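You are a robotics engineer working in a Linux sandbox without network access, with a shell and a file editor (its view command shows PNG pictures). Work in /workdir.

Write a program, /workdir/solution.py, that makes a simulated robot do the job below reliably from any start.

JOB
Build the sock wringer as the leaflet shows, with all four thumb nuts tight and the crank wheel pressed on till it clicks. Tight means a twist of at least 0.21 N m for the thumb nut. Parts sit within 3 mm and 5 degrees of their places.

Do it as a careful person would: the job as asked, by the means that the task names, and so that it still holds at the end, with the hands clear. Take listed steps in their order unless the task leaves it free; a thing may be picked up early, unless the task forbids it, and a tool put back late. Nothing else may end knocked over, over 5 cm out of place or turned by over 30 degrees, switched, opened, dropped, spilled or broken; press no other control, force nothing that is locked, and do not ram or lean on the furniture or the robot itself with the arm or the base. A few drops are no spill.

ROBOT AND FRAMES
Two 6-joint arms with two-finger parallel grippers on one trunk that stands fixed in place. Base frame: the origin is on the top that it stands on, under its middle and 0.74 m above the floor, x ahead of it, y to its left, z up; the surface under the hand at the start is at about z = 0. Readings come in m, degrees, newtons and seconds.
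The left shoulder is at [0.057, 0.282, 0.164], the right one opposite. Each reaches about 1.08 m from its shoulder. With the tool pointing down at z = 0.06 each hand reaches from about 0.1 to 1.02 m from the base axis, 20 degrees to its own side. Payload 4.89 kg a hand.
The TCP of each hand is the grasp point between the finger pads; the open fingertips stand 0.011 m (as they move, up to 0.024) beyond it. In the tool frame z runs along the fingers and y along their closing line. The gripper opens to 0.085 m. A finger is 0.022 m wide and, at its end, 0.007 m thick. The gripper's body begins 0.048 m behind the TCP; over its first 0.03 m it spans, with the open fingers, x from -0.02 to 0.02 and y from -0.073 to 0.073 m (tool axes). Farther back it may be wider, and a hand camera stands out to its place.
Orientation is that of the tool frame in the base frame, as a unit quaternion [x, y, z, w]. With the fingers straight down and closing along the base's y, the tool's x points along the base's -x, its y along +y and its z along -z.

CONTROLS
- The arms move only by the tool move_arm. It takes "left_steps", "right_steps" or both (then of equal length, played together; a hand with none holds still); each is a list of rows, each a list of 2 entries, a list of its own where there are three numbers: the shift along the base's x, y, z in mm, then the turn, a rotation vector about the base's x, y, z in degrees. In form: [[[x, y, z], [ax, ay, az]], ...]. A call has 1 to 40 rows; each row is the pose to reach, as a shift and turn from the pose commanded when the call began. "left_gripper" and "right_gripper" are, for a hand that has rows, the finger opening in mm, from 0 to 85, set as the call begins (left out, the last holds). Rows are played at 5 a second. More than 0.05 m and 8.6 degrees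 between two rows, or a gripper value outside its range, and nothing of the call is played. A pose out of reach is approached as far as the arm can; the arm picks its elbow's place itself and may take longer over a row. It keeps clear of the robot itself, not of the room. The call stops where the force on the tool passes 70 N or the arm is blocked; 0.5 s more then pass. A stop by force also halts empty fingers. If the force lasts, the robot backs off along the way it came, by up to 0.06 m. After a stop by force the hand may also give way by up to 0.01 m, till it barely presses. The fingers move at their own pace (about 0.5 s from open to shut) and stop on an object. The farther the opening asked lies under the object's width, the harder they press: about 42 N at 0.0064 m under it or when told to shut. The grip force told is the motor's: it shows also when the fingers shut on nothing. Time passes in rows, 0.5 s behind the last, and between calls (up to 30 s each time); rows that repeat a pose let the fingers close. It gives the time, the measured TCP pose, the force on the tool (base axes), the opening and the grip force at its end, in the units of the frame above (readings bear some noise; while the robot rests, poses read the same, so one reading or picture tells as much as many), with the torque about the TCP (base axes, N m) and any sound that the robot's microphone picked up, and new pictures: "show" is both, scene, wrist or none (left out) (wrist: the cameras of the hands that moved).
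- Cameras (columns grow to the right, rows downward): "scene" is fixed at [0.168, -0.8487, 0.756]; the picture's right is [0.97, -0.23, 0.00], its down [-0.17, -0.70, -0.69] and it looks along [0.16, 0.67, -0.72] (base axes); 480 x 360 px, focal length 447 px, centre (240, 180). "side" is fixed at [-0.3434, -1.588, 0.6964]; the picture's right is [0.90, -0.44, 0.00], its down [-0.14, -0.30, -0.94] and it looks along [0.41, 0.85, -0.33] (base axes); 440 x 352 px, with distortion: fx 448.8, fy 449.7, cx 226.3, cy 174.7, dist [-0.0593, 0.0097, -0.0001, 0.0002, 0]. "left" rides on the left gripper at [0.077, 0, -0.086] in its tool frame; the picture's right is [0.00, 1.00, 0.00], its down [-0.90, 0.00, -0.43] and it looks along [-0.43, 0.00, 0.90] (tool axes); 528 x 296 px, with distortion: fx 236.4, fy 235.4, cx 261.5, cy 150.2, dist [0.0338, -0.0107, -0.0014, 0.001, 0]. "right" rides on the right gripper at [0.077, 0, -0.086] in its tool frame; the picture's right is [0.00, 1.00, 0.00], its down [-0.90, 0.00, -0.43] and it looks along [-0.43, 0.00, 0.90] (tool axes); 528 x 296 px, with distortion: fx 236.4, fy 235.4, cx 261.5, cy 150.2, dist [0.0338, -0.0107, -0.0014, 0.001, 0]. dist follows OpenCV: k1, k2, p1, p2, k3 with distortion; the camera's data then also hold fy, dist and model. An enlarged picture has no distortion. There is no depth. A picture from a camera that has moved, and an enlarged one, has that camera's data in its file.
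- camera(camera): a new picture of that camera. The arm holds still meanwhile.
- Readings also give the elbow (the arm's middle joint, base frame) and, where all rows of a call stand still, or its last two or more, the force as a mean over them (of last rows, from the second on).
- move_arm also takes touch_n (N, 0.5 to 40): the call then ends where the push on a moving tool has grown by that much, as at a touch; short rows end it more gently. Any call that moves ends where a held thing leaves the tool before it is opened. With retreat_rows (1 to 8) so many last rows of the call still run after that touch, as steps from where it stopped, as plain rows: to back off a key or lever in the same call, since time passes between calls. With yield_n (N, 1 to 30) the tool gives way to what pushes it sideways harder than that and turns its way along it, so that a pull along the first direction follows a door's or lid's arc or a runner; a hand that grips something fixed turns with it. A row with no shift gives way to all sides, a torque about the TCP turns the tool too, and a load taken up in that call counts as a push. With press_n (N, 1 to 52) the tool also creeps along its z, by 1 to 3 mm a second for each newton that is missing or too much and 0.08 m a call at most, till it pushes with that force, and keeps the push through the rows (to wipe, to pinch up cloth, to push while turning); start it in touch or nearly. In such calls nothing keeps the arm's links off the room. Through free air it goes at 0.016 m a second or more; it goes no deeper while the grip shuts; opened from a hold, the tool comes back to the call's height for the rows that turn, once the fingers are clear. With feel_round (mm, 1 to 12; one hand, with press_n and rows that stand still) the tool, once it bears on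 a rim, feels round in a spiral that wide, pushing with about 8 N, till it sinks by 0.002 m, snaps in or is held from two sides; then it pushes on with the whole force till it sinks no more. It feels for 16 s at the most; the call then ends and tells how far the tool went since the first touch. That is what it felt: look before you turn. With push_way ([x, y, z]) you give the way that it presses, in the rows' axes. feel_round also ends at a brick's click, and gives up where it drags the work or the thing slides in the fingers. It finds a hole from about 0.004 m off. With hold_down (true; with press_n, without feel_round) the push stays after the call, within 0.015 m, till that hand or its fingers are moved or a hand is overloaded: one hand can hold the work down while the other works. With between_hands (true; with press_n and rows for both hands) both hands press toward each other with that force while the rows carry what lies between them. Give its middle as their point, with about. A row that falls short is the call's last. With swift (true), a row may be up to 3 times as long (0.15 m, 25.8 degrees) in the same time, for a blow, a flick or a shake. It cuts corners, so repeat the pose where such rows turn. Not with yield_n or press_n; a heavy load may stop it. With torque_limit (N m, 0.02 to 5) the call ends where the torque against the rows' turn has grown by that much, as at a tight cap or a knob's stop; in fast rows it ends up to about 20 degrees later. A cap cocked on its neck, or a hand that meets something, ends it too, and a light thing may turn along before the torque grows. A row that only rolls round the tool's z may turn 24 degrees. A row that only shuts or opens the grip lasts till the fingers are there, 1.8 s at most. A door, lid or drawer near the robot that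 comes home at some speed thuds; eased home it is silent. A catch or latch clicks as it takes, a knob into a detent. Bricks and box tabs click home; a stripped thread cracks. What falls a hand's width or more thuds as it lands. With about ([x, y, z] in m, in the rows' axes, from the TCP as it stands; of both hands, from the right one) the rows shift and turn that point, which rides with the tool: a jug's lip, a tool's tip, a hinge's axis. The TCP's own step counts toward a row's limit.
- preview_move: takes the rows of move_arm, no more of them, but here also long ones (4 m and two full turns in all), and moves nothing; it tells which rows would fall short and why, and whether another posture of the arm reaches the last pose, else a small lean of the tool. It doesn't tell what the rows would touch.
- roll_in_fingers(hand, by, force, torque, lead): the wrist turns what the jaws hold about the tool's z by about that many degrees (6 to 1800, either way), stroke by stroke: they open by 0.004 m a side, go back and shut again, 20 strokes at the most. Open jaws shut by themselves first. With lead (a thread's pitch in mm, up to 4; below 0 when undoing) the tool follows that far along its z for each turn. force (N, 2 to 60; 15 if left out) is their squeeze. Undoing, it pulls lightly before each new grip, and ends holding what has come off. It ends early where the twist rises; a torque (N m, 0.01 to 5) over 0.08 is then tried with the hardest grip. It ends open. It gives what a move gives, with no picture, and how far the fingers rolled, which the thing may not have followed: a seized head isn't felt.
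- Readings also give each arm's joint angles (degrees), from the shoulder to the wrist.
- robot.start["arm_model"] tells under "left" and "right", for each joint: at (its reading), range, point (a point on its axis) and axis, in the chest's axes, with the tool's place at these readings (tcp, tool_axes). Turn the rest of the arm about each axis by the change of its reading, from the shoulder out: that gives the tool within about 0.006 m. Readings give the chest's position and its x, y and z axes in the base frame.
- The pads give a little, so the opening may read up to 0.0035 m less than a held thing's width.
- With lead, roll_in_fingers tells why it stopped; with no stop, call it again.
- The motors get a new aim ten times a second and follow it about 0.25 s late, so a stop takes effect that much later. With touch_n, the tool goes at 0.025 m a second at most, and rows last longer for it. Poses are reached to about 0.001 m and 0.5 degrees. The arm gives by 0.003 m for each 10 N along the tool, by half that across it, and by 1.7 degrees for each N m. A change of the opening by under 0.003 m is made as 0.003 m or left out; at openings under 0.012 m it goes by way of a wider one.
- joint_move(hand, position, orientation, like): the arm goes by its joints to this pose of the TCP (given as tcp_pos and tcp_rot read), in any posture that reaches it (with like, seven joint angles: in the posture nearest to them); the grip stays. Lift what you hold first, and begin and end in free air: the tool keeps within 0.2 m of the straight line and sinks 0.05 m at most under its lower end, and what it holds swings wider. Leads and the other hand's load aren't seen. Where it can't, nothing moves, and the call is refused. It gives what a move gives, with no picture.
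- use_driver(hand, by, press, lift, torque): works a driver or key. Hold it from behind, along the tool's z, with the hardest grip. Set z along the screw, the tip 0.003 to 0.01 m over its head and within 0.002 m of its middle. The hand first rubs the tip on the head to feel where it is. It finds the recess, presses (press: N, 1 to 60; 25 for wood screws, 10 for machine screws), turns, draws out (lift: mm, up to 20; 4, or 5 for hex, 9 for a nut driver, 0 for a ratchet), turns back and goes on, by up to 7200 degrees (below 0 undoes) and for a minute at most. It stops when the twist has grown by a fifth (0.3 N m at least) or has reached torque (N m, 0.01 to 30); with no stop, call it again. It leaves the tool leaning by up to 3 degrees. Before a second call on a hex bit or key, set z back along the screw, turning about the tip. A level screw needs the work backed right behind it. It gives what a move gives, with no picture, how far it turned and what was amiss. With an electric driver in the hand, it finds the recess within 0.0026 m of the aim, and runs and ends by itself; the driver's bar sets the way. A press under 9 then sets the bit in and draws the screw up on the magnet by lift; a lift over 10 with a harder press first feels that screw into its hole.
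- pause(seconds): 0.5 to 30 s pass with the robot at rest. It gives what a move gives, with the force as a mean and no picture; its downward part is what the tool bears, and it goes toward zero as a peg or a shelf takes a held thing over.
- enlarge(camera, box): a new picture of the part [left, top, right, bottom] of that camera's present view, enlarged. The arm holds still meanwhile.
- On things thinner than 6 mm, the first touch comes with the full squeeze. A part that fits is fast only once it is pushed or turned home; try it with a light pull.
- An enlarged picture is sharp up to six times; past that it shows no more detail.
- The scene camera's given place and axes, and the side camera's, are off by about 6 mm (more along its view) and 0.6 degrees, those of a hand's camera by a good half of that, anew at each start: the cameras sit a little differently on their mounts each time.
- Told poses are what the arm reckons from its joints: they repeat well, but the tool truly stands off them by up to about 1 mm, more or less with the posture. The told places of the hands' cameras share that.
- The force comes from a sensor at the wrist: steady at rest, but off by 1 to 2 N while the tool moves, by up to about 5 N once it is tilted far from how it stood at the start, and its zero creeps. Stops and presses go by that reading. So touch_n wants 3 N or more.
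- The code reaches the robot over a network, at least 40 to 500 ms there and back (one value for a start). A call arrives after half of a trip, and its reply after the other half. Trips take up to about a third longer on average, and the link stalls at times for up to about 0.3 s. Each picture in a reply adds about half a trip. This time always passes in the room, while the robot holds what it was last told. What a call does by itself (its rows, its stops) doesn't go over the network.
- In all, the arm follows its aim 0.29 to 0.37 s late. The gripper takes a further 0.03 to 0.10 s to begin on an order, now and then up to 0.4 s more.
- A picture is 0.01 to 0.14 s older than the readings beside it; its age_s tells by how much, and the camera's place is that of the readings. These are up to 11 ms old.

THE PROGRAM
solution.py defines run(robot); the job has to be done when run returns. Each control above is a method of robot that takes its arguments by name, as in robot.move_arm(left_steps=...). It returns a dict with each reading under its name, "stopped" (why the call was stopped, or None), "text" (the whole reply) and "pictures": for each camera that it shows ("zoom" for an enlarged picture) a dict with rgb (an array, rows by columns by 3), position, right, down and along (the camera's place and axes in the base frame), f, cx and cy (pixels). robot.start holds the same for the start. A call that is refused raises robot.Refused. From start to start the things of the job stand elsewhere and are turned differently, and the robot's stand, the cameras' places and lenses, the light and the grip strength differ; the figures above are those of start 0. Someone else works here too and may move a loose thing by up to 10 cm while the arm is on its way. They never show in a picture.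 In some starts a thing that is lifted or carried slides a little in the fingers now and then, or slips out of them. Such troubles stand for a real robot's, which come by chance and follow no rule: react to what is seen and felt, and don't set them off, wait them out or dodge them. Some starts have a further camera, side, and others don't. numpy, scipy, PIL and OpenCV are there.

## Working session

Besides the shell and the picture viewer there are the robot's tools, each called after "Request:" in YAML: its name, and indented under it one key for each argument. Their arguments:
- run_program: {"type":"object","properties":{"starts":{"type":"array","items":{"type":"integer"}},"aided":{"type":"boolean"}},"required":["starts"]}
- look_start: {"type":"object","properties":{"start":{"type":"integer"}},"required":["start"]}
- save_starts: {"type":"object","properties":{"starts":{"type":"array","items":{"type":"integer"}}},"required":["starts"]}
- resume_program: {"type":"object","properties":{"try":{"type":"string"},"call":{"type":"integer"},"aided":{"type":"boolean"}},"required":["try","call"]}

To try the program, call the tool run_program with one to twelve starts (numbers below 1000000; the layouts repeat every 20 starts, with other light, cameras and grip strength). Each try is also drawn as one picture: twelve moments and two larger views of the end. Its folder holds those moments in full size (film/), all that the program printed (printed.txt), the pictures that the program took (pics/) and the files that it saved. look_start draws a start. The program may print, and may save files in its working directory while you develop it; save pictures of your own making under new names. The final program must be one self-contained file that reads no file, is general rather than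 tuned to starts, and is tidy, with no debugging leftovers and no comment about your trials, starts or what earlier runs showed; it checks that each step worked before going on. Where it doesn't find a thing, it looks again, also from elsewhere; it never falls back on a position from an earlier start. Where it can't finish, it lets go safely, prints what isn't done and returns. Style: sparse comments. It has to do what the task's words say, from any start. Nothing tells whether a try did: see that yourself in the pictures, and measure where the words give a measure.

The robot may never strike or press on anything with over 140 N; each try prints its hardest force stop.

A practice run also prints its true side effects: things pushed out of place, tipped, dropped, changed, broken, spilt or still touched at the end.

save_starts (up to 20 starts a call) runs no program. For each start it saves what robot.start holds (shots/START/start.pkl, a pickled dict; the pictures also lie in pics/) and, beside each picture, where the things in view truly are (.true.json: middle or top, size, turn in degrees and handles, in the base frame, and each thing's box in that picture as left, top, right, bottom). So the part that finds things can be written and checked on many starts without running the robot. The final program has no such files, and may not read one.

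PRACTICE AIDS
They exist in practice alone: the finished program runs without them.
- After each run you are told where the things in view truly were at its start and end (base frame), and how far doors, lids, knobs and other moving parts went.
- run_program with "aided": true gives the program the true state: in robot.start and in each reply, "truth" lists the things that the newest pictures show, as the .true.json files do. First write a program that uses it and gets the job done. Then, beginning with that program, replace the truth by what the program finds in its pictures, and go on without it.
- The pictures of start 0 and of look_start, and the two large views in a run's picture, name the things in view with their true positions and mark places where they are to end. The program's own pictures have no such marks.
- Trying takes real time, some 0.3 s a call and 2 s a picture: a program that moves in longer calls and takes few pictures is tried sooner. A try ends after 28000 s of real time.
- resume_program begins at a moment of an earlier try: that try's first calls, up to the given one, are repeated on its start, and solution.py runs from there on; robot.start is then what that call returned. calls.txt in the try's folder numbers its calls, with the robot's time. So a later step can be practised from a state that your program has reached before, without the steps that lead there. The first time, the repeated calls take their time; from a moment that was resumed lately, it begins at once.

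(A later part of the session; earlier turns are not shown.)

```bash
cd /workdir; ls; ls src dev runs; wc -l src/*.py dev/*.py
```

```text
data
dev
dump.py
pics
runs
shots
solution.py
src
start0
dev:
dims.py
explore_lib.py
lib.py
mont.py
mosaic.py
t1.py
t10.py
t11.py
t2.py
t3.py
t4.py
t5.py
t6.py
t7.py
t8.py
t9.py

runs:
002_start0
003_start0
004_start0
005_start0
006_start0
006_start1
006_start2
006_start3
007_start10
007_start11
007_start12
007_start13
007_start14
007_start15
007_start4
007_start5
007_start6
007_start7
007_start8
007_start9
008_start16
008_start17
008_start18
008_start19
009_start0
010_start0
011_start0
011_start1

src:
a_geometry.py
b_shapes.py
c_fit.py
d_find.py
e_arm.py
f_plan.py
  116 src/a_geometry.py
  301 src/b_shapes.py
  247 src/c_fit.py
  139 src/d_find.py
  217 src/e_arm.py
  307 src/f_plan.py
   44 dev/dims.py
   40 dev/explore_lib.py
   33 dev/lib.py
   16 dev/mont.py
   22 dev/mosaic.py
   12 dev/t1.py
   24 dev/t10.py
   21 dev/t11.py
   32 dev/t2.py
    9 dev/t3.py
   25 dev/t4.py
   51 dev/t5.py
   46 dev/t6.py
   20 dev/t7.py
   21 dev/t8.py
   19 dev/t9.py
 1762 total
```

```bash
cd /workdir; cat src/a_geometry.py src/b_shapes.py
```

```text
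"""Builds the sock wringer: finds each part by fitting its model to the hand cameras'
pictures, plans a clear grasp, sets the part in its place and checks that it sits."""
import functools
import itertools
from dataclasses import dataclass, field

import cv2
import numpy as np
from scipy import ndimage
from scipy.spatial import cKDTree
from scipy.spatial.transform import Rotation

cv2.setNumThreads(1)

MM = 0.001
EX, EY, EZ = np.eye(3)


class Failure(Exception):
    """A step did not work."""


# ---------------------------------------------------------------- poses

def unit(v):
    v = np.asarray(v, float)
    return v / np.maximum(np.linalg.norm(v, axis=-1, keepdims=True), 1e-12)


def pose(rot=None, at=(0, 0, 0)):
    T = np.eye(4)
    if rot is not None:
        T[:3, :3] = rot
    T[:3, 3] = at
    return T


def rotation(vector):
    return cv2.Rodrigues(np.asarray(vector, float))[0]


def rotvec(R):
    return Rotation.from_matrix(R[:3, :3]).as_rotvec()


def turn(axis, degrees):
    return pose(rotation(unit(axis) * np.radians(degrees)))


def shift(x=0.0, y=0.0, z=0.0):
    return pose(at=(x, y, z))


def inv(T):
    return pose(T[:3, :3].T, -T[:3, :3].T @ T[:3, 3])


def apply(T, points):
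    return np.asarray(points) @ T[:3, :3].T + T[:3, 3]


def moved(T, by):
    return pose(T[:3, :3], T[:3, 3] + by)


def placed(T, at):
    return pose(T[:3, :3], at)


def nudged(T, step):
    """T shifted by step[:3] and turned about its own origin by step[3:]."""
    return pose(rotation(step[3:]) @ T[:3, :3], T[:3, 3] + step[:3])


def blend(A, B, t):
    return nudged(A, t * np.r_[B[:3, 3] - A[:3, 3], rotvec(B @ inv(A))])


def distance(A, B):
    return float(np.linalg.norm(A[:3, 3] - B[:3, 3]))


def angle(a, b):
    return float(np.degrees(np.arccos(np.clip(unit(a) @ unit(b), -1, 1))))


def tilt(T):
    """How far a tool pose is from pointing straight down."""
    return float(np.degrees(np.arccos(np.clip(-T[2, 2], -1, 1))))


def twist(A, B):
    trace = np.sum(A[:3, :3] * B[:3, :3])
    return float(np.degrees(np.arccos(np.clip((trace - 1) / 2, -1, 1))))


def heading(v):
    return float(np.degrees(np.arctan2(v[1], v[0])))


def aligning(a, b):
    """The least turn that takes direction a to direction b."""
    axis = np.cross(a, b)
    if np.linalg.norm(axis) < 1e-9:
        axis = np.cross(a, EX if abs(unit(a)[0]) < 0.9 else EY)
    return turn(axis, angle(a, b))


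def frame(y, z, at=(0, 0, 0)):
    z = unit(z)
    y = unit(y - z * (z @ y))
    return pose(np.column_stack([np.cross(y, z), y, z]), at)


DOWN = frame(EY, -EZ)

# ---------------------------------------------------------------- models of the parts

class Shape:
    """Boxes and upright cylinders, with the edges that show in a picture. Built in mm."""

    def __init__(self, step):
        self.step = step
        self.boxes, self.drums, self.outlines = [], [], []
        self.rows, self.skin_rows = [], []

    def line(self, a, b, n1, n2=None, weight=1.0, fillet=0.0):
        a, b = np.array(a, float), np.array(b, float)
        count = max(2, round(np.linalg.norm(b - a) / self.step))
        n2 = n1 if n2 is None else n2
        for t in (np.arange(count) + 0.5) / count:
            self.rows.append([*(a + t * (b - a)) * MM, *unit(b - a), *n1, *n2, weight, fillet * MM])

    def ring(self, centre, radius, face, wall=True, weight=1.0, fillet=0.0):
        count = max(14, round(2 * np.pi * radius / self.step))
        for a in np.arange(count) * 2 * np.pi / count:
            out = np.array([np.cos(a), np.sin(a), 0])
            self.rows.append([*(centre + radius * out) * MM, *np.cross(EZ, out), *face * EZ,
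                              *(out if wall else face * EZ), weight, fillet * MM])

    def box(self, centre, size, edges=True, skin=True, fillet=0.0):
        centre, half = np.array(centre, float), np.array(size, float) / 2
        self.boxes.append((centre * MM, half * MM))
        axes = np.eye(3)
        for i, j, k in ((0, 1, 2), (1, 2, 0), (2, 0, 1)):
            for s, t in itertools.product((-1, 1), repeat=2):
                mid = centre + s * half * axes[j] + t * half * axes[k]
                if edges:
                    run = (half[i] - fillet) * axes[i]
                    self.line(mid - run, mid + run, s * axes[j], t * axes[k], fillet=fillet)
            if skin:
                for s, u, v in itertools.product((-1, 1), self.spread(half[j]), self.spread(half[k])):
                    point = centre + s * half * axes[i] + u * axes[j] + v * axes[k]
                    self.skin_rows.append([*point * MM, *s * axes[i]])

    def drum(self, x, y, z0, z1, radius, rims=(True, True), skin=True, sides=True, fillet=0.0):
        self.drums.append((np.array([x, y, (z0 + z1) / 2]) * MM, radius * MM, (z1 - z0) / 2 * MM))
        for z, face, drawn in ((z0, -1, rims[0]), (z1, 1, rims[1])):
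            if drawn:
                self.ring(np.array([x, y, z]), radius, face, fillet=fillet)
        if sides:
            self.outline(x, y, z0 + fillet, z1 - fillet, radius, radius)
        if skin:
            for a in np.radians(np.arange(0, 360, 30)):
                out = np.array([np.cos(a), np.sin(a), 0])
                for z in self.spread((z1 - z0) / 2):
                    self.skin_rows.append([*([x, y, (z0 + z1) / 2 + z] + radius * out) * MM, *out])
                for (z, face), r in itertools.product(((z0, -1), (z1, 1)), (0.6, 0.8)):
                    self.skin_rows.append([*([x, y, z] + r * radius * out) * MM, *face * EZ])

    def outline(self, x, y, z0, z1, r0, r1, weight=1.0):
        count = max(2, round((z1 - z0) / self.step))
        for t in (np.arange(count) + 0.5) / count:
            self.outlines.append([x * MM, y * MM, (z0 + t * (z1 - z0)) * MM, (r0 + t * (r1 - r0)) * MM,
                                  (r1 - r0) / (z1 - z0), weight])

    def holes(self, places, heights, radius):
        for (x, y), (z, face) in itertools.product(places, zip(heights, (-1, 1))):
            self.ring(np.array([x, y, z]), radius, face, wall=False)

    def spread(self, half):
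        count = max(2, round(half / self.step))
        return ((np.arange(count) + 0.5) / count * 2 - 1) * half

    def done(self, spacing=3 * MM):
        self.rows = np.array(self.rows).reshape(-1, 14)
        self.outlines = np.array(self.outlines).reshape(-1, 6)
        skin = np.array(self.skin_rows).reshape(-1, 6)
        self.skin, self.skin_normals = skin[:, :3], skin[:, 3:]
        cloud = []
        for centre, half in self.boxes:
            grid = np.stack(np.meshgrid(*[np.linspace(-h, h, int(2 * h / spacing) + 2) for h in half]), -1)
            grid = grid.reshape(-1, 3)
            cloud.append(centre + grid[(np.abs(grid) > half - 1e-6).any(1)])
        for centre, radius, half in self.drums:
            heights = np.linspace(-half, half, int(2 * half / spacing) + 2)
            radii = np.linspace(0, radius, int(radius / spacing) + 2)[:-1]
            for r, z in [(radius, z) for z in heights] + list(itertools.product(radii, (-half, half))):
                a = np.linspace(0, 2 * np.pi, int(2 * np.pi * r / spacing) + 2, endpoint=False)
                cloud.append(centre + np.column_stack([r * np.cos(a), r * np.sin(a), np.full(len(a), z)]))
        self.cloud = np.vstack(cloud)
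        self.reach = np.linalg.norm(self.cloud, axis=1).max()
        self.low, self.high = self.cloud.min(0), self.cloud.max(0)
        return self

    def depth(self, points):
        """Signed distance of points (own frame) from the surface."""
        best = np.full(points.shape[:-1], np.inf)
        x, y, z = np.moveaxis(points, -1, 0)
        for centre, half in self.boxes:
            a, b, c = np.abs(x - centre[0]) - half[0], np.abs(y - centre[1]) - half[1], np.abs(z - centre[2]) - half[2]
            outside = np.sqrt(np.maximum(a, 0) ** 2 + np.maximum(b, 0) ** 2 + np.maximum(c, 0) ** 2)
            best = np.minimum(best, outside + np.minimum(np.maximum(np.maximum(a, b), c), 0))
        for centre, radius, half in self.drums:
            a, b = np.hypot(x - centre[0], y - centre[1]) - radius, np.abs(z - centre[2]) - half
            best = np.minimum(best, np.hypot(np.maximum(a, 0), np.maximum(b, 0)) + np.minimum(np.maximum(a, b), 0))
        return best

    def hides(self, points, eye, grow):
        """Which points (own frame) are hidden from the eye by this shape, grown by a margin."""
        ray = eye - points
        ray = np.where(np.abs(ray) < 1e-9, 1e-9, ray)
        hidden = np.zeros(len(points), bool)
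        for centre, half in self.boxes:
            a, b = (centre - half - grow - points) / ray, (centre + half + grow - points) / ray
            hidden |= np.maximum(np.minimum(a, b).max(1), 0) < np.minimum(np.maximum(a, b).min(1), 1)
        for centre, radius, half in self.drums:
            p = points - centre
            qa = ray[:, 0] ** 2 + ray[:, 1] ** 2
            mid = -(p[:, 0] * ray[:, 0] + p[:, 1] * ray[:, 1]) / qa
            square = mid ** 2 - (p[:, 0] ** 2 + p[:, 1] ** 2 - (radius + grow) ** 2) / qa
            root = np.sqrt(np.maximum(square, 0))
            a, b = (-half - grow - p[:, 2]) / ray[:, 2], (half + grow - p[:, 2]) / ray[:, 2]
            near = np.maximum(np.maximum(np.minimum(a, b), mid - root), 0)
            hidden |= near < np.minimum(np.minimum(np.maximum(a, b), mid + root), 1)
        return hidden

    def edges(self, eye):
        """Points, tangents and weights of the edges seen from the eye."""
        rows = self.rows
        sight = unit(eye - rows[:, :3])
        f1, f2 = np.sum(sight * rows[:, 6:9], 1), np.sum(sight * rows[:, 9:12], 1)
        outer = np.minimum(f1, f2) < 0.03
        # An inner edge right beside the outline can't be told from it.
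        seen = (np.maximum(f1, f2) > 0.06) & (outer | (np.minimum(f1, f2) > 0.1))
        points, weights = rows[:, :3], rows[:, 12]
        if rows[:, 13].any():
            both = rows[:, 6:9] + rows[:, 9:12]
            out = unit(np.cross(rows[:, 3:6], sight))
            out *= np.sign(np.sum(out * both, 1))[:, None]
            points = points + rows[:, 13:] * (np.where(outer[:, None], out, unit(both)) - both)
            weights = weights * np.where(outer | (rows[:, 13] < 0.6 * MM), 1, 0.15)
        found = [np.column_stack([points, rows[:, 3:6], weights, rows[:, :3]])[seen]]
        lines = self.outlines
        if len(lines):
            away = eye - lines[:, :3]
            span = np.hypot(away[:, 0], away[:, 1])
            ratio = (lines[:, 3] + lines[:, 4] * away[:, 2]) / np.maximum(span, 1e-9)
            seen = (np.abs(ratio) < 0.9) & (span > 0.2 * np.abs(away[:, 2]))
            for side in (-1, 1):
                a = np.arctan2(away[:, 1], away[:, 0]) + side * np.arccos(np.clip(ratio, -1, 1))
                out = np.column_stack([np.cos(a), np.sin(a), 0 * a])
                points = lines[:, :3] + lines[:, 3:4] * out
                found.append(np.column_stack([points, unit(EZ + lines[:, 4:5] * out), lines[:, 5], points])[seen])
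        found = np.vstack(found)
        if len(self.boxes) + len(self.drums) > 1:
            found = found[~self.hides(found[:, 7:], eye, -0.3 * MM)]
        return found[:, :3], found[:, 3:6], found[:, 6]


STUD_X, STUD_Y, STUD_TOP, DECK, BOARD = 80, 29, 139, 15, 8


def make_base():
    s = Shape(4)
    s.box((0, 0, 8.7), (221.2, 110.4, 12), fillet=3.2)
    for x, y in itertools.product((-STUD_X, STUD_X), (-STUD_Y, STUD_Y)):
        s.drum(x, y, 0, STUD_TOP, 3, rims=(False, False), skin=False, sides=False)
        s.outline(x, y, DECK + 5, STUD_TOP - 8, 2.8, 2.8, 0.6)
    for x, y in itertools.product((-49, 49), (-31, 31)):
        s.box((x, y, DECK + 2), (20, 3, 4), edges=False, skin=False)
    return s.done()


def make_block():
    s = Shape(3)
    top, notch, mouth = 18.5, 4.6, 6.5
    s.box((0, 0, -5.5), (80, 18, 26), edges=False)
    for side in (-1, 1):
        s.box((side * 23, 0, 0), (34, 18, 37), edges=False)
        for face in (-1, 1):
            y, out = face * 9, face * EY
            s.line((side * mouth, y, top), (side * 40, y, top), out, EZ)
            s.line((side * 40, y, -top), (side * 40, y, top), out, side * EX)
            s.line((side * 40, -9, face * top), (side * 40, 9, face * top), face * EZ, side * EX)
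            s.line((0, y, -top), (side * 40, y, -top), out, -EZ)
            s.line((side * notch, y, top - 6.4), (side * notch, y, top - 2), out)
            for a, b in ((0, 45), (45, 90)):
                s.line(*[(side * notch * np.sin(t), y, top - 6.4 - notch * np.cos(t)) for t in np.radians([a, b])], out)
        s.line((side * mouth, -9, top), (side * mouth, 9, top), EZ, weight=0.5)
    s.holes([(-STUD_Y, 0), (STUD_Y, 0)], (-top, top), 3.5)
    return s.done()


def make_plate():
    s = Shape(3)
    s.box((0, 0, 0), (80, 18, 10))
    s.holes([(-STUD_Y, 0), (STUD_Y, 0)], (-5, 5), 3.5)
    return s.done()


def make_spring():
    s = Shape(2)
    s.drum(0, 0, -8, 8, 9)
    s.holes([(0, 0)], (-8, 8), 3.65)
    return s.done()


def make_nut():
    s = Shape(2)
    s.drum(0, 0, -2.5, 7.5, 13.6)
    s.drum(0, 0, -7.5, -2.5, 7, rims=(True, False), skin=False)
    s.holes([(0, 0)], (-7.5, 7.5), 3.2)
    return s.done()


def make_roller(driven):
    s = Shape(4)
    end = 107 if driven else 91
    s.drum(0, 0, -68.8, 68.8, 18, fillet=0.5)
    s.drum(0, 0, -91, end, 4, rims=(False, False), skin=False, sides=False)
    s.outline(0, 0, -90, end - 1, 3.6, 3.6, 0.5)
    for z, face in ((-91, -1), (end, 1)):
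        s.ring(np.array([0, 0, z]), 3.6, face, weight=0.5, fillet=1)
    if driven:
        s.drum(0, 0, 91.5, 94.5, 7, skin=False)
    return s.done()


def make_bridge():
    s = Shape(4)
    for side in (-1, 1):
        s.box((side * STUD_X, 0, 0), (18, 80, 10))
        for face in (-1, 1):
            s.line((-71, side * 11, face * 5), (71, side * 11, face * 5), side * EY, face * EZ)
    s.box((0, 0, 0), (150, 22, 10), edges=False)
    s.box((0, 0, 9), (100, 16, 16), fillet=2)
    s.holes(list(itertools.product((-STUD_X, STUD_X), (-STUD_Y, STUD_Y))), (-5, 5), 3.6)
    return s.done()


def make_tray():
    s = Shape(4)
    s.box((0, 0, 0), (128, 56, 10), edges=False)
    for side, face in itertools.product((-1, 1), repeat=2):
        s.line((-57, side * 28, face * 5), (57, side * 28, face * 5), side * EY, face * EZ, fillet=0.8)
        s.line((side * 64, -21, face * 5), (side * 64, 21, face * 5), side * EX, face * EZ, fillet=0.8)
    return s.done()


def make_crank():
    s = Shape(3)
    s.drum(0, 0, -6, 6, 26.9, fillet=1.3)
    s.drum(0, 0, -18, -6, 10, rims=(True, False), skin=False)
    s.drum(18, 0, 6, 28.3, 5.3, rims=(False, False), skin=False, sides=False)
    s.outline(18, 0, 7, 25, 5.2, 6.3, 2)
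    s.ring(np.array([18, 0, 28.3]), 6.3, 1, weight=2, fillet=3)
    return s.done()


def make_board(length, width):
    s = Shape(12)
    s.box((0, 0, 0), (length, width, BOARD))
    return s.done(0.05)


def make_leaflet():
    s = Shape(12)
    s.box((0, 0, 0), (2, 420, 315))
    s.done(0.05)
    s.boxes.append((np.array([0.06, 0, -0.06]), np.array([0.06, 0.21, 0.1])))
    return s


@dataclass
class Kind:
    """A kind of thing. Its tint is a middle and a spread (see View.tints); its rests are the
    ways it can lie: axis and degrees of tilt, and the span of headings that look different."""
    shape: Shape
    count: int
    tint: tuple
    rests: list
    round: bool = False


GREEN = ((-0.28, -0.17, -0.3), (0.19, 0.13, 1.5))
SLATE = ((-0.02, 0.03, -0.4), (0.07, 0.07, 0.5))
KINDS = {
    "leaflet": Kind(make_leaflet(), 1, ((0.05, -0.07, 0.6), (0.12, 0.12, 0.55)), [(EY, 30, 360)]),
    "base": Kind(make_base(), 1, GREEN, [(EX, 0, 180)]),
    "drive roller": Kind(make_roller(True), 1, ((0.7, -0.09, -0.5), (0.35, 0.16, 1.5)), [(EY, 90, 360)], True),
    "lower roller": Kind(make_roller(False), 1, ((0.11, -0.2, 0.1), (0.09, 0.11, 1.2)), [(EY, 90, 180)], True),
    "bridge": Kind(make_bridge(), 1, GREEN, [(EX, 0, 180)]),
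    "tray": Kind(make_tray(), 1, ((0.04, -0.04, 0.6), (0.09, 0.09, 0.55)), [(EX, 0, 180)]),
    "roller board": Kind(make_board(320, 250), 1, SLATE, [(EX, 0, 180)]),
    "parts board": Kind(make_board(300, 250), 1, SLATE, [(EX, 0, 180)]),
    "block": Kind(make_block(), 4, ((0.26, -0.35, 0), (0.16, 0.15, 2)), [(EX, 0, 180), (EX, 90, 360)]),
    "crank": Kind(make_crank(), 1, ((0.01, 0, -0.8), (0.09, 0.09, 0.75)), [(EX, 0, 360)]),
    "nut": Kind(make_nut(), 4, ((0.17, -0.6, 0), (0.2, 0.33, 2)), [(EY, 0, 1), (EY, 40, 360)], True),
    "spring": Kind(make_spring(), 4, ((0.6, -0.53, -0.3), (0.27, 0.25, 2)),
                   [(EY, 0, 1), (EY, 30, 360), (EY, 90, 180)], True),
    "plate": Kind(make_plate(), 2, ((0.03, -0.02, 0.3), (0.13, 0.13, 1.2)), [(EX, 0, 180)]),
}
SHAPES = {name: kind.shape for name, kind in KINDS.items()}
BOARDS = ("roller board", "parts board")
FIXTURES = ("leaflet", "base", *BOARDS)
```

```bash
cd /workdir; cat src/c_fit.py src/d_find.py
```

```text
# ---------------------------------------------------------------- pictures and model fitting

def stitch(tiles):
    """One picture, with its focal length and centre, from enlargements taken from the same place."""
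    f = min(tile["f"] for tile in tiles)
    maps = [np.array([[1, 0, 0.5 - t["cx"]], [0, 1, 0.5 - t["cy"]]]) * f / t["f"] for t in tiles]
    if len(tiles) == 1:
        return np.asarray(tiles[0]["rgb"]), f, -maps[0][:, 2]
    height, width = tiles[0]["rgb"].shape[:2]
    low = np.ceil(np.min([m[:, 2] for m in maps], 0))
    size = tuple(int(n) for n in np.max([m @ (width, height, 1) for m in maps], 0) - low)
    ramps = [np.minimum(np.arange(n), np.arange(n)[::-1]) + 0.01 for n in (height, width)]
    feather = np.minimum(np.minimum.outer(*ramps), 30).astype(np.float32)
    total, weight = 0, 0
    for tile, m in zip(tiles, maps):
        m[:, 2] -= low
        share = cv2.warpAffine(feather, m, size)[..., None] + 1e-6
        total = total + share * cv2.warpAffine(tile["rgb"], m, size, borderMode=cv2.BORDER_REPLICATE)
        weight = weight + share
    return np.uint8(total / weight + 0.5), f, -low


def camera_pose(picture):
    return frame(np.array(picture["down"], float), picture["along"], picture["position"])


class View:
    """An undistorted picture with its camera; `covers` lists the (shape, pose) of the hand in it."""

    def __init__(self, tiles, mount, covers=()):
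        self.rgb, self.f, self.centre = stitch(tiles)
        self.told = camera_pose(tiles[0])
        self.pose = self.told @ mount
        self.covers = list(covers)
        self.blurs = {}

    def tints(self):
        """Log red/green, log blue/green and log brightness, all against the picture's grey."""
        logs = np.log(self.blurred(1) + 6)
        tints = np.dstack([logs[..., 0] - logs[..., 1], logs[..., 2] - logs[..., 1], logs[..., 1]])
        some = tints[::5, ::5].reshape(-1, 3)
        grey = some[(np.abs(some[:, :2]) < 0.2).all(1)]
        return tints - np.median(grey if len(grey) > 50 else some, axis=0)

    @property
    def eye(self):
        return self.pose[:3, 3]

    def local(self, points):
        return (points - self.eye) @ self.pose[:3, :3]

    def pixels(self, local):
        return self.centre + self.f * local[..., :2] / np.maximum(local[..., 2:], 1e-3)

    def project(self, points):
        return self.pixels(self.local(points))

    def ground(self, pixels, height):
        rays = np.column_stack([(pixels - self.centre) / self.f, np.ones(len(pixels))]) @ self.pose[:3, :3].T
        return self.eye + rays * ((height - self.eye[2]) / np.minimum(rays[:, 2], -1e-3))[:, None]

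    def inside(self, pixels, margin=2):
        size = np.array(self.rgb.shape[1::-1])
        return ((pixels > margin) & (pixels < size - 1 - margin)).all(-1)

    def blurred(self, sigma):
        level = max(0, round(2 * np.log2(max(sigma, 0.7) / 0.7)))
        if level not in self.blurs:
            self.blurs[level] = cv2.GaussianBlur(self.rgb.astype(np.float32), (0, 0), 0.7 * 2 ** (level / 2))
        return self.blurs[level]

    def unhidden(self, points, others):
        keep = np.ones(len(points), bool)
        if not len(points):
            return keep
        middle = points.mean(0)
        size = np.linalg.norm(points - middle, axis=1).max()
        sight = self.eye - middle
        for shape, T in [*others, *self.covers]:
            along = np.clip((T[:3, 3] - middle) @ sight / (sight @ sight), 0, 1)
            if np.linalg.norm(middle + along * sight - T[:3, 3]) < size + shape.reach:
                back = inv(T)
                keep &= ~shape.hides(apply(back, points), apply(back, self.eye), 0.4 * MM)
        return keep

    def edges(self, shape, T):
        """The edge points of a shape that face the camera: own frame, pixel, normal in the picture, weight."""
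        own, tangents, weights = shape.edges(apply(inv(T), self.eye))
        points = apply(T, own)
        local = self.local(points)
        pixels = self.pixels(local)
        along = self.project(points + tangents @ T[:3, :3].T * MM) - pixels
        keep = (local[:, 2] > 0.02) & (np.linalg.norm(along, axis=1) > 0.15 * self.f * MM / np.abs(local[:, 2]))
        return own[keep], pixels[keep], unit(along[keep, ::-1] * (1, -1)), weights[keep]

    def outline(self, shape, T, others=()):
        """Those edge points that lie in the picture and behind nothing."""
        found = self.edges(shape, T)
        keep = self.inside(found[1])
        keep[keep] = self.unhidden(apply(T, found[0][keep]), others)
        return [part[keep] for part in found]

    def faces(self, shape, T):
        """Points on the faces of a shape that look towards the camera."""
        sight = unit(apply(inv(T), self.eye) - shape.skin)
        return apply(T, shape.skin[np.sum(sight * shape.skin_normals, 1) > 0.35])


def sample(image, pixels):
    flat = pixels.reshape(len(pixels), -1, 2).astype(np.float32)
    values = cv2.remap(image, flat[..., 0], flat[..., 1], cv2.INTER_LINEAR, borderMode=cv2.BORDER_REPLICATE)
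    return values.reshape(pixels.shape[:-1] + image.shape[2:])


def find_edges(view, pixels, normals, reach):
    """For each point the offset along its normal to the likeliest edge, and that edge's strength (0..1)."""
    step = max(0.6, reach / 7)
    count = max(3, int(np.ceil(reach / step))) + 2
    offsets = np.arange(-count, count + 1) * step
    tangents = normals[:, ::-1] * (1, -1)
    grid = (pixels[:, None, None] + offsets[None, :, None, None] * normals[:, None, None]
            + np.array([-1, 0, 1])[None, None, :, None] * max(1.5, step) * tangents[:, None, None])
    values = sample(view.blurred(0.8 * step), grid)
    profile = values.mean(2)
    slope = np.linalg.norm(profile[:, 2:] - profile[:, :-2], axis=-1) / max(1.0, 1.6 * min(step, 1.0))
    across = np.linalg.norm(values[:, 1:-1, 2] - values[:, 1:-1, 0], axis=-1) * step / max(1.5, step)
    floor = 2.0 + 0.035 * profile[:, 1:-1].mean(-1)
    strength = slope ** 2 / (slope ** 2 + floor ** 2 + 2 * across ** 2)
    before, here, after = slope[:, :-2], slope[:, 1:-1], slope[:, 2:]
    peaks = (here >= before) & (here > after)
    nearness = np.exp(-0.5 * (offsets[2:-2] / max(0.8 * reach, 1.5)) ** 2)
    merit = peaks * strength[:, 1:-1] * (here + 1) ** 0.3 * nearness
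    rows, best = np.arange(len(pixels)), merit.argmax(1)
    a, b, c = before[rows, best], here[rows, best], after[rows, best]
    fine = np.clip(0.5 * (a - c) / np.minimum(a - 2 * b + c, -1e-6), -0.5, 0.5)
    return offsets[2:-2][best] + fine * step, strength[:, 1:-1][rows, best] * peaks[rows, best]


def match(view, shape, T, others, reach):
    """Pairs the shape's edge points with edges of the picture, at most `reach` metres off."""
    own, pixels, normals, weights = view.outline(shape, T, others)
    if len(own) < 4:
        return None
    scale = view.f / np.median(view.local(apply(T, own))[:, 2])
    offsets, strength = find_edges(view, pixels, normals, reach * scale)
    return dict(view=view, own=own, normals=normals, goal=np.sum(pixels * normals, 1) + offsets,
                strength=strength, weights=weights, scale=scale)


def misfit(m, T):
    """Residuals (m) of a match, with their slopes for a nudge of the shape and of the camera."""
    view = m["view"]
    points = apply(T, m["own"])
    local = view.local(points)
    residuals = (np.sum(view.pixels(local) * m["normals"], 1) - m["goal"]) / m["scale"]
    g = np.column_stack([m["normals"], -np.sum(m["normals"] * local[:, :2], 1) / local[:, 2]])
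    g *= view.f / local[:, 2:] / m["scale"]
    world = g @ view.pose[:3, :3].T
    return residuals, np.hstack([world, np.cross(points - T[:3, 3], world)]), -np.hstack([g, np.cross(local, g)])


def trust(m, residuals, reach):
    spread = max(0.35 * reach, 0.7 / m["scale"])
    noise = 0.1 * MM + 0.6 / m["scale"]
    return m["weights"] * m["strength"] / (1 + (residuals / spread) ** 2) ** 2 / noise ** 2


@dataclass
class Fit:
    pose: np.ndarray
    support: float = 0.0
    count: int = 0
    colour: float = 0.0

    @property
    def score(self):
        return self.support + 0.6 * self.colour


def stiffness(shifts, turns, axes=None):
    """A prior's weights from its spreads (mm, degrees) along the given axes."""
    spread = np.r_[np.broadcast_to(shifts, 3) * MM, np.radians(np.broadcast_to(turns, 3))]
    basis = np.kron(np.eye(2), np.eye(3) if axes is None else axes[:3, :3])
    return basis @ np.diag(spread ** -2.0) @ basis.T


LOOSE = stiffness(3, 8)
FLAT = stiffness((5, 5, 0.2), (0.02, 0.02, 5))


def fit(shape, start, views, others=(), reaches=(3, 2, 1.2, 0.7, 0.5), prior=LOOSE, anchor=None):
    """Draws the shape's pose to the edges in the views, from coarse to fine."""
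    T = start
    anchor = start if anchor is None else anchor
    for reach in np.array(reaches) * MM:
        matches = [m for m in (match(v, shape, T, others, reach) for v in views) if m]
        for _ in range(3):
            H, b = prior.copy(), prior @ np.r_[T[:3, 3] - anchor[:3, 3], rotvec(T @ inv(anchor))]
            for m in matches:
                residuals, J, _ = misfit(m, T)
                weighted = J.T * trust(m, residuals, reach)
                H += weighted @ J
                b += weighted @ residuals
            T = nudged(T, -np.linalg.solve(H, b))
    return judge(shape, T, views, others)


def judge(shape, T, views, others=()):
    """The share of the shape's visible edges that the pictures bear out."""
    good = total = count = 0
    for view in views:
        m = match(view, shape, T, others, 0.8 * MM)
        if m:
            residuals = misfit(m, T)[0]
            slack = 0.25 * MM + 0.5 / m["scale"]
            good += np.sum(m["weights"] * m["strength"] * np.exp(-0.5 * (residuals / slack) ** 2))
            total += m["weights"].sum()
            count += len(residuals)
    return Fit(T, good / max(total, 8.0), count)


def calibrate(base, views, others=()):
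    """The camera's true seat on its mount, and the base's pose, from views of the base."""
    mount, T = np.eye(4), base
    loose = stiffness(4, 0.5)
    for reach in np.array([7, 6, 5, 4, 3, 2, 1.2, 0.8, 0.6, 0.5]) * MM:
        for view in views:
            view.pose = view.told @ mount
        matches = [m for m in (match(v, SHAPES["base"], T, others, reach) for v in views) if m]
        for _ in range(3):
            H, b = np.zeros((12, 12)), np.zeros(12)
            H[:6, :6], H[6:, 6:] = stiffness((20, 20, 0.02), (0.01, 0.01, 5)), loose
            b[:6] = H[:6, :6] @ np.r_[T[:3, 3] - base[:3, 3], rotvec(T @ inv(base))]
            b[6:] = loose @ np.r_[mount[:3, 3], rotvec(mount)]
            for m in matches:
                residuals, J, C = misfit(m, T)
                J = np.hstack([J, C])
                weighted = J.T * trust(m, residuals, reach) * 0.2
                H += weighted @ J
                b += weighted @ residuals
            step = -np.linalg.solve(H, b)
            T, mount = nudged(T, step[:6]), mount @ nudged(np.eye(4), step[6:])
            for view in views:
                view.pose = view.told @ mount
    return mount, judge(SHAPES["base"], T, views, others)

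# ---------------------------------------------------------------- finding things

def likeness(kind, tints):
    middle, spread = kind.tint
    return np.exp(-0.7 * np.sum(((tints - np.float32(middle)) / np.float32(spread)) ** 2, -1) ** 2)


def resting(shape, R, x, y, ground):
    return placed(R, (x, y, ground - apply(R, shape.cloud)[:, 2].min()))


def edge_field(view, shrink):
    """Each pixel's edge strength, as a complex number that points at twice the edge's angle."""
    image = cv2.resize(view.rgb, None, fx=shrink, fy=shrink, interpolation=cv2.INTER_AREA)
    image = cv2.GaussianBlur(image.astype(np.float32), (0, 0), 0.8)
    slopes = cv2.Sobel(image, -1, 1, 0) / 4 + 1j * cv2.Sobel(image, -1, 0, 1) / 4
    edges = np.sum(slopes ** 2, -1)
    return (edges / (np.abs(edges) + (4 + 0.09 * image.mean(-1)) ** 2)).astype(np.complex64)


def search(kind, view, region, ground, others):
    """Slides the kind's outline over a region (low and high corner); gives (score, pose) of the peaks."""
    shape, pad = kind.shape, 250
    grain = max(1.4 * MM, shape.reach / 35)
    middle = np.r_[np.mean(region, 0), 0]
    shrink = min(1.0, max(view.eye[2], view.local(middle)[2] * (np.ptp(region, axis=0).max() < 0.3)) / view.f / grain)
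    edges = edge_field(view, shrink)
    tints = cv2.resize(view.tints, edges.shape[::-1], interpolation=cv2.INTER_AREA)
    colours = np.pad(likeness(kind, tints), pad)
    edges = np.pad(edges, pad)
    height, width = edges.shape
    step = np.clip(15 * np.floor(np.degrees(2.6 * grain / shape.reach) / 11), 5, 30)
    rests = [[resting(shape, turn(EZ, yaw) @ turn(axis, tilt), 0, 0, 0) for yaw in np.arange(0, span, step)]
             for axis, tilt, span in kind.rests]
    cell = 44 * grain
    cells = [np.linspace(a, b, int(np.ceil((b - a) / cell)) * 2 + 1)[1::2] for a, b in zip(*region)]
    found = []
    for x, y in itertools.product(*cells):
        spot = np.array([x, y, ground(x, y)])
        top = spot + rests[0][0][:3, 3]
        corners = view.project(top + np.array([(1, 1, 0), (1, -1, 0), (-1, 1, 0), (-1, -1, 0)]) * cell / 2)
        if view.local(top)[2] < 0.05 or angle(view.eye - top, EZ) > 58 or not view.inside(corners, -20).any():
            continue
        low, high = (np.clip(f(corners, 0) * shrink, -30, (width - 2 * pad + 30, height - 2 * pad + 30)).astype(int) + pad
                     for f in (np.min, np.max))
        if ndimage.uniform_filter(colours[low[1]:high[1] + 1, low[0]:high[0] + 1], 5).max() < 0.3:
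            continue
        u, v = np.meshgrid(np.arange(low[0], high[0] + 1), np.arange(low[1], high[1] + 1))
        places = (v * width + u).ravel()[:, None]
        for turns in rests:
            scores = []
            for rest in turns:
                T = moved(rest, spot)
                centre = view.project(T[:3, 3])
                _, pixels, normals, weights = view.edges(shape, T)
                skip = len(pixels) // 70 + 1
                offsets = np.rint((pixels[::skip] - centre) * shrink).astype(int) @ (1, width)
                pattern = weights[::skip] * (normals[::skip] @ (1, -1j)) ** 2 / max(weights[::skip].sum(), 1)
                score = (edges.take(places + offsets, mode="clip") @ pattern.astype(np.complex64)).real
                faces = view.faces(shape, T)
                offsets = np.rint((view.project(faces[::len(faces) // 25 + 1]) - centre) * shrink).astype(int) @ (1, width)
                scores.append(score + 0.6 * colours.take(places + offsets, mode="clip").sum(1) / max(len(offsets), 1))
            best = np.max(scores, 0).reshape(u.shape)
            for i in np.flatnonzero((best == ndimage.maximum_filter(best, 7)) & (best > 0.45)):
                rest = turns[np.argmax(np.array(scores)[:, i])]
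                pixel = (np.array([[u.flat[i], v.flat[i]]]) - pad + 0.5) / shrink - 0.5
                at = view.ground(pixel, spot[2] + rest[2, 3])[0]
                at = view.ground(pixel, ground(*at[:2]) + rest[2, 3])[0]
                if view.unhidden(at[None] + (0, 0, 0.01), others)[0]:
                    found.append((best.flat[i], placed(rest, at)))
    return found


def rate(kind, fitted, views, others):
    """Adds to a fit how much of the thing's faces has the kind's colour."""
    shares = []
    for view in views:
        faces = view.faces(kind.shape, fitted.pose)
        faces = faces[view.inside(view.project(faces))]
        faces = faces[view.unhidden(faces, others)]
        if len(faces):
            shares.append(likeness(kind, sample(view.tints, view.project(faces)[None])[0]))
    fitted.colour = float(np.concatenate(shares).mean()) if shares else 0.0
    return fitted


def showing(views, T, shape):
    return [v for v in views if v.local(T[:3, 3])[2] > 0.03
            and v.inside(v.project(T[:3, 3]), -v.f * shape.reach / v.local(T[:3, 3])[2] * 0.5)]


def refine(kind, T, views, others, thorough=False):
    """The best fit near a rough pose; a thorough one also starts from tilted and turned poses."""
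    shape, views = kind.shape, showing(views, T, kind.shape)
    coarse = max(1.0, shape.reach / 0.06)
    reaches = (4 * coarse, 2.5 * coarse, 1.5, 1, 0.6)
    best = rate(kind, fit(shape, T, views, others, reaches), views, others)
    if thorough:
        steps = [np.r_[0, 0, z, 0, 0, 0] for z in (-0.004, 0.004)]
        lean = np.radians(10 if shape.reach > 0.04 else 20)
        steps += [np.r_[0, 0, 0, s * lean * unit(v)] for s in (-1, 1) for v in (T[:3, 0], T[:3, 1], T[:3, 2])]
        for step in steps:
            other = rate(kind, fit(shape, nudged(T, step), views, others, reaches), views, others)
            best = other if other.score > best.score + 0.01 else best
    return best


def overlap(shape, T, other, U):
    """Whether two things would share their room."""
    if distance(T, U) > shape.reach + other.reach:
        return False
    if shape.reach > other.reach:
        shape, T, other, U = other, U, shape, T
    return other.depth(apply(inv(U) @ T, 0.65 * shape.cloud[::3])).min() < 0


def detect(name, views, region, ground, others, count):
    """Up to `count` things of a kind in a region, the surest first."""
    kind = KINDS[name]
    hints = sorted((hint for v in views for hint in search(kind, v, region, ground, others)), key=lambda h: -h[0])
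    solid = [] if name in BOARDS else [o for o in others if all(o[0] is not SHAPES[b] for b in BOARDS)]
    tried, fits = [], []
    for _, T in hints:
        if len(tried) >= 5 * count + 5:
            break
        near = [U for U in tried if distance(T, U) < 0.5 * kind.shape.reach]
        if len(near) >= 4 or any(angle(T[:3, 2], U[:3, 2]) < 20 and (kind.round or abs(T[:3, 0] @ U[:3, 0]) > 0.95)
                                 and distance(T, U) < 0.006 for U in near):
            continue
        if not any(overlap(kind.shape, T, *other) for other in solid):
            tried.append(T)
            fits.append(refine(kind, T, views, others))
    chosen = []
    for f in sorted(fits, key=lambda f: -f.score):
        known = solid + [(kind.shape, g.pose) for g in chosen]
        if len(chosen) < count and not any(overlap(kind.shape, f.pose, *other) for other in known):
            chosen.append(f)
    return chosen
```

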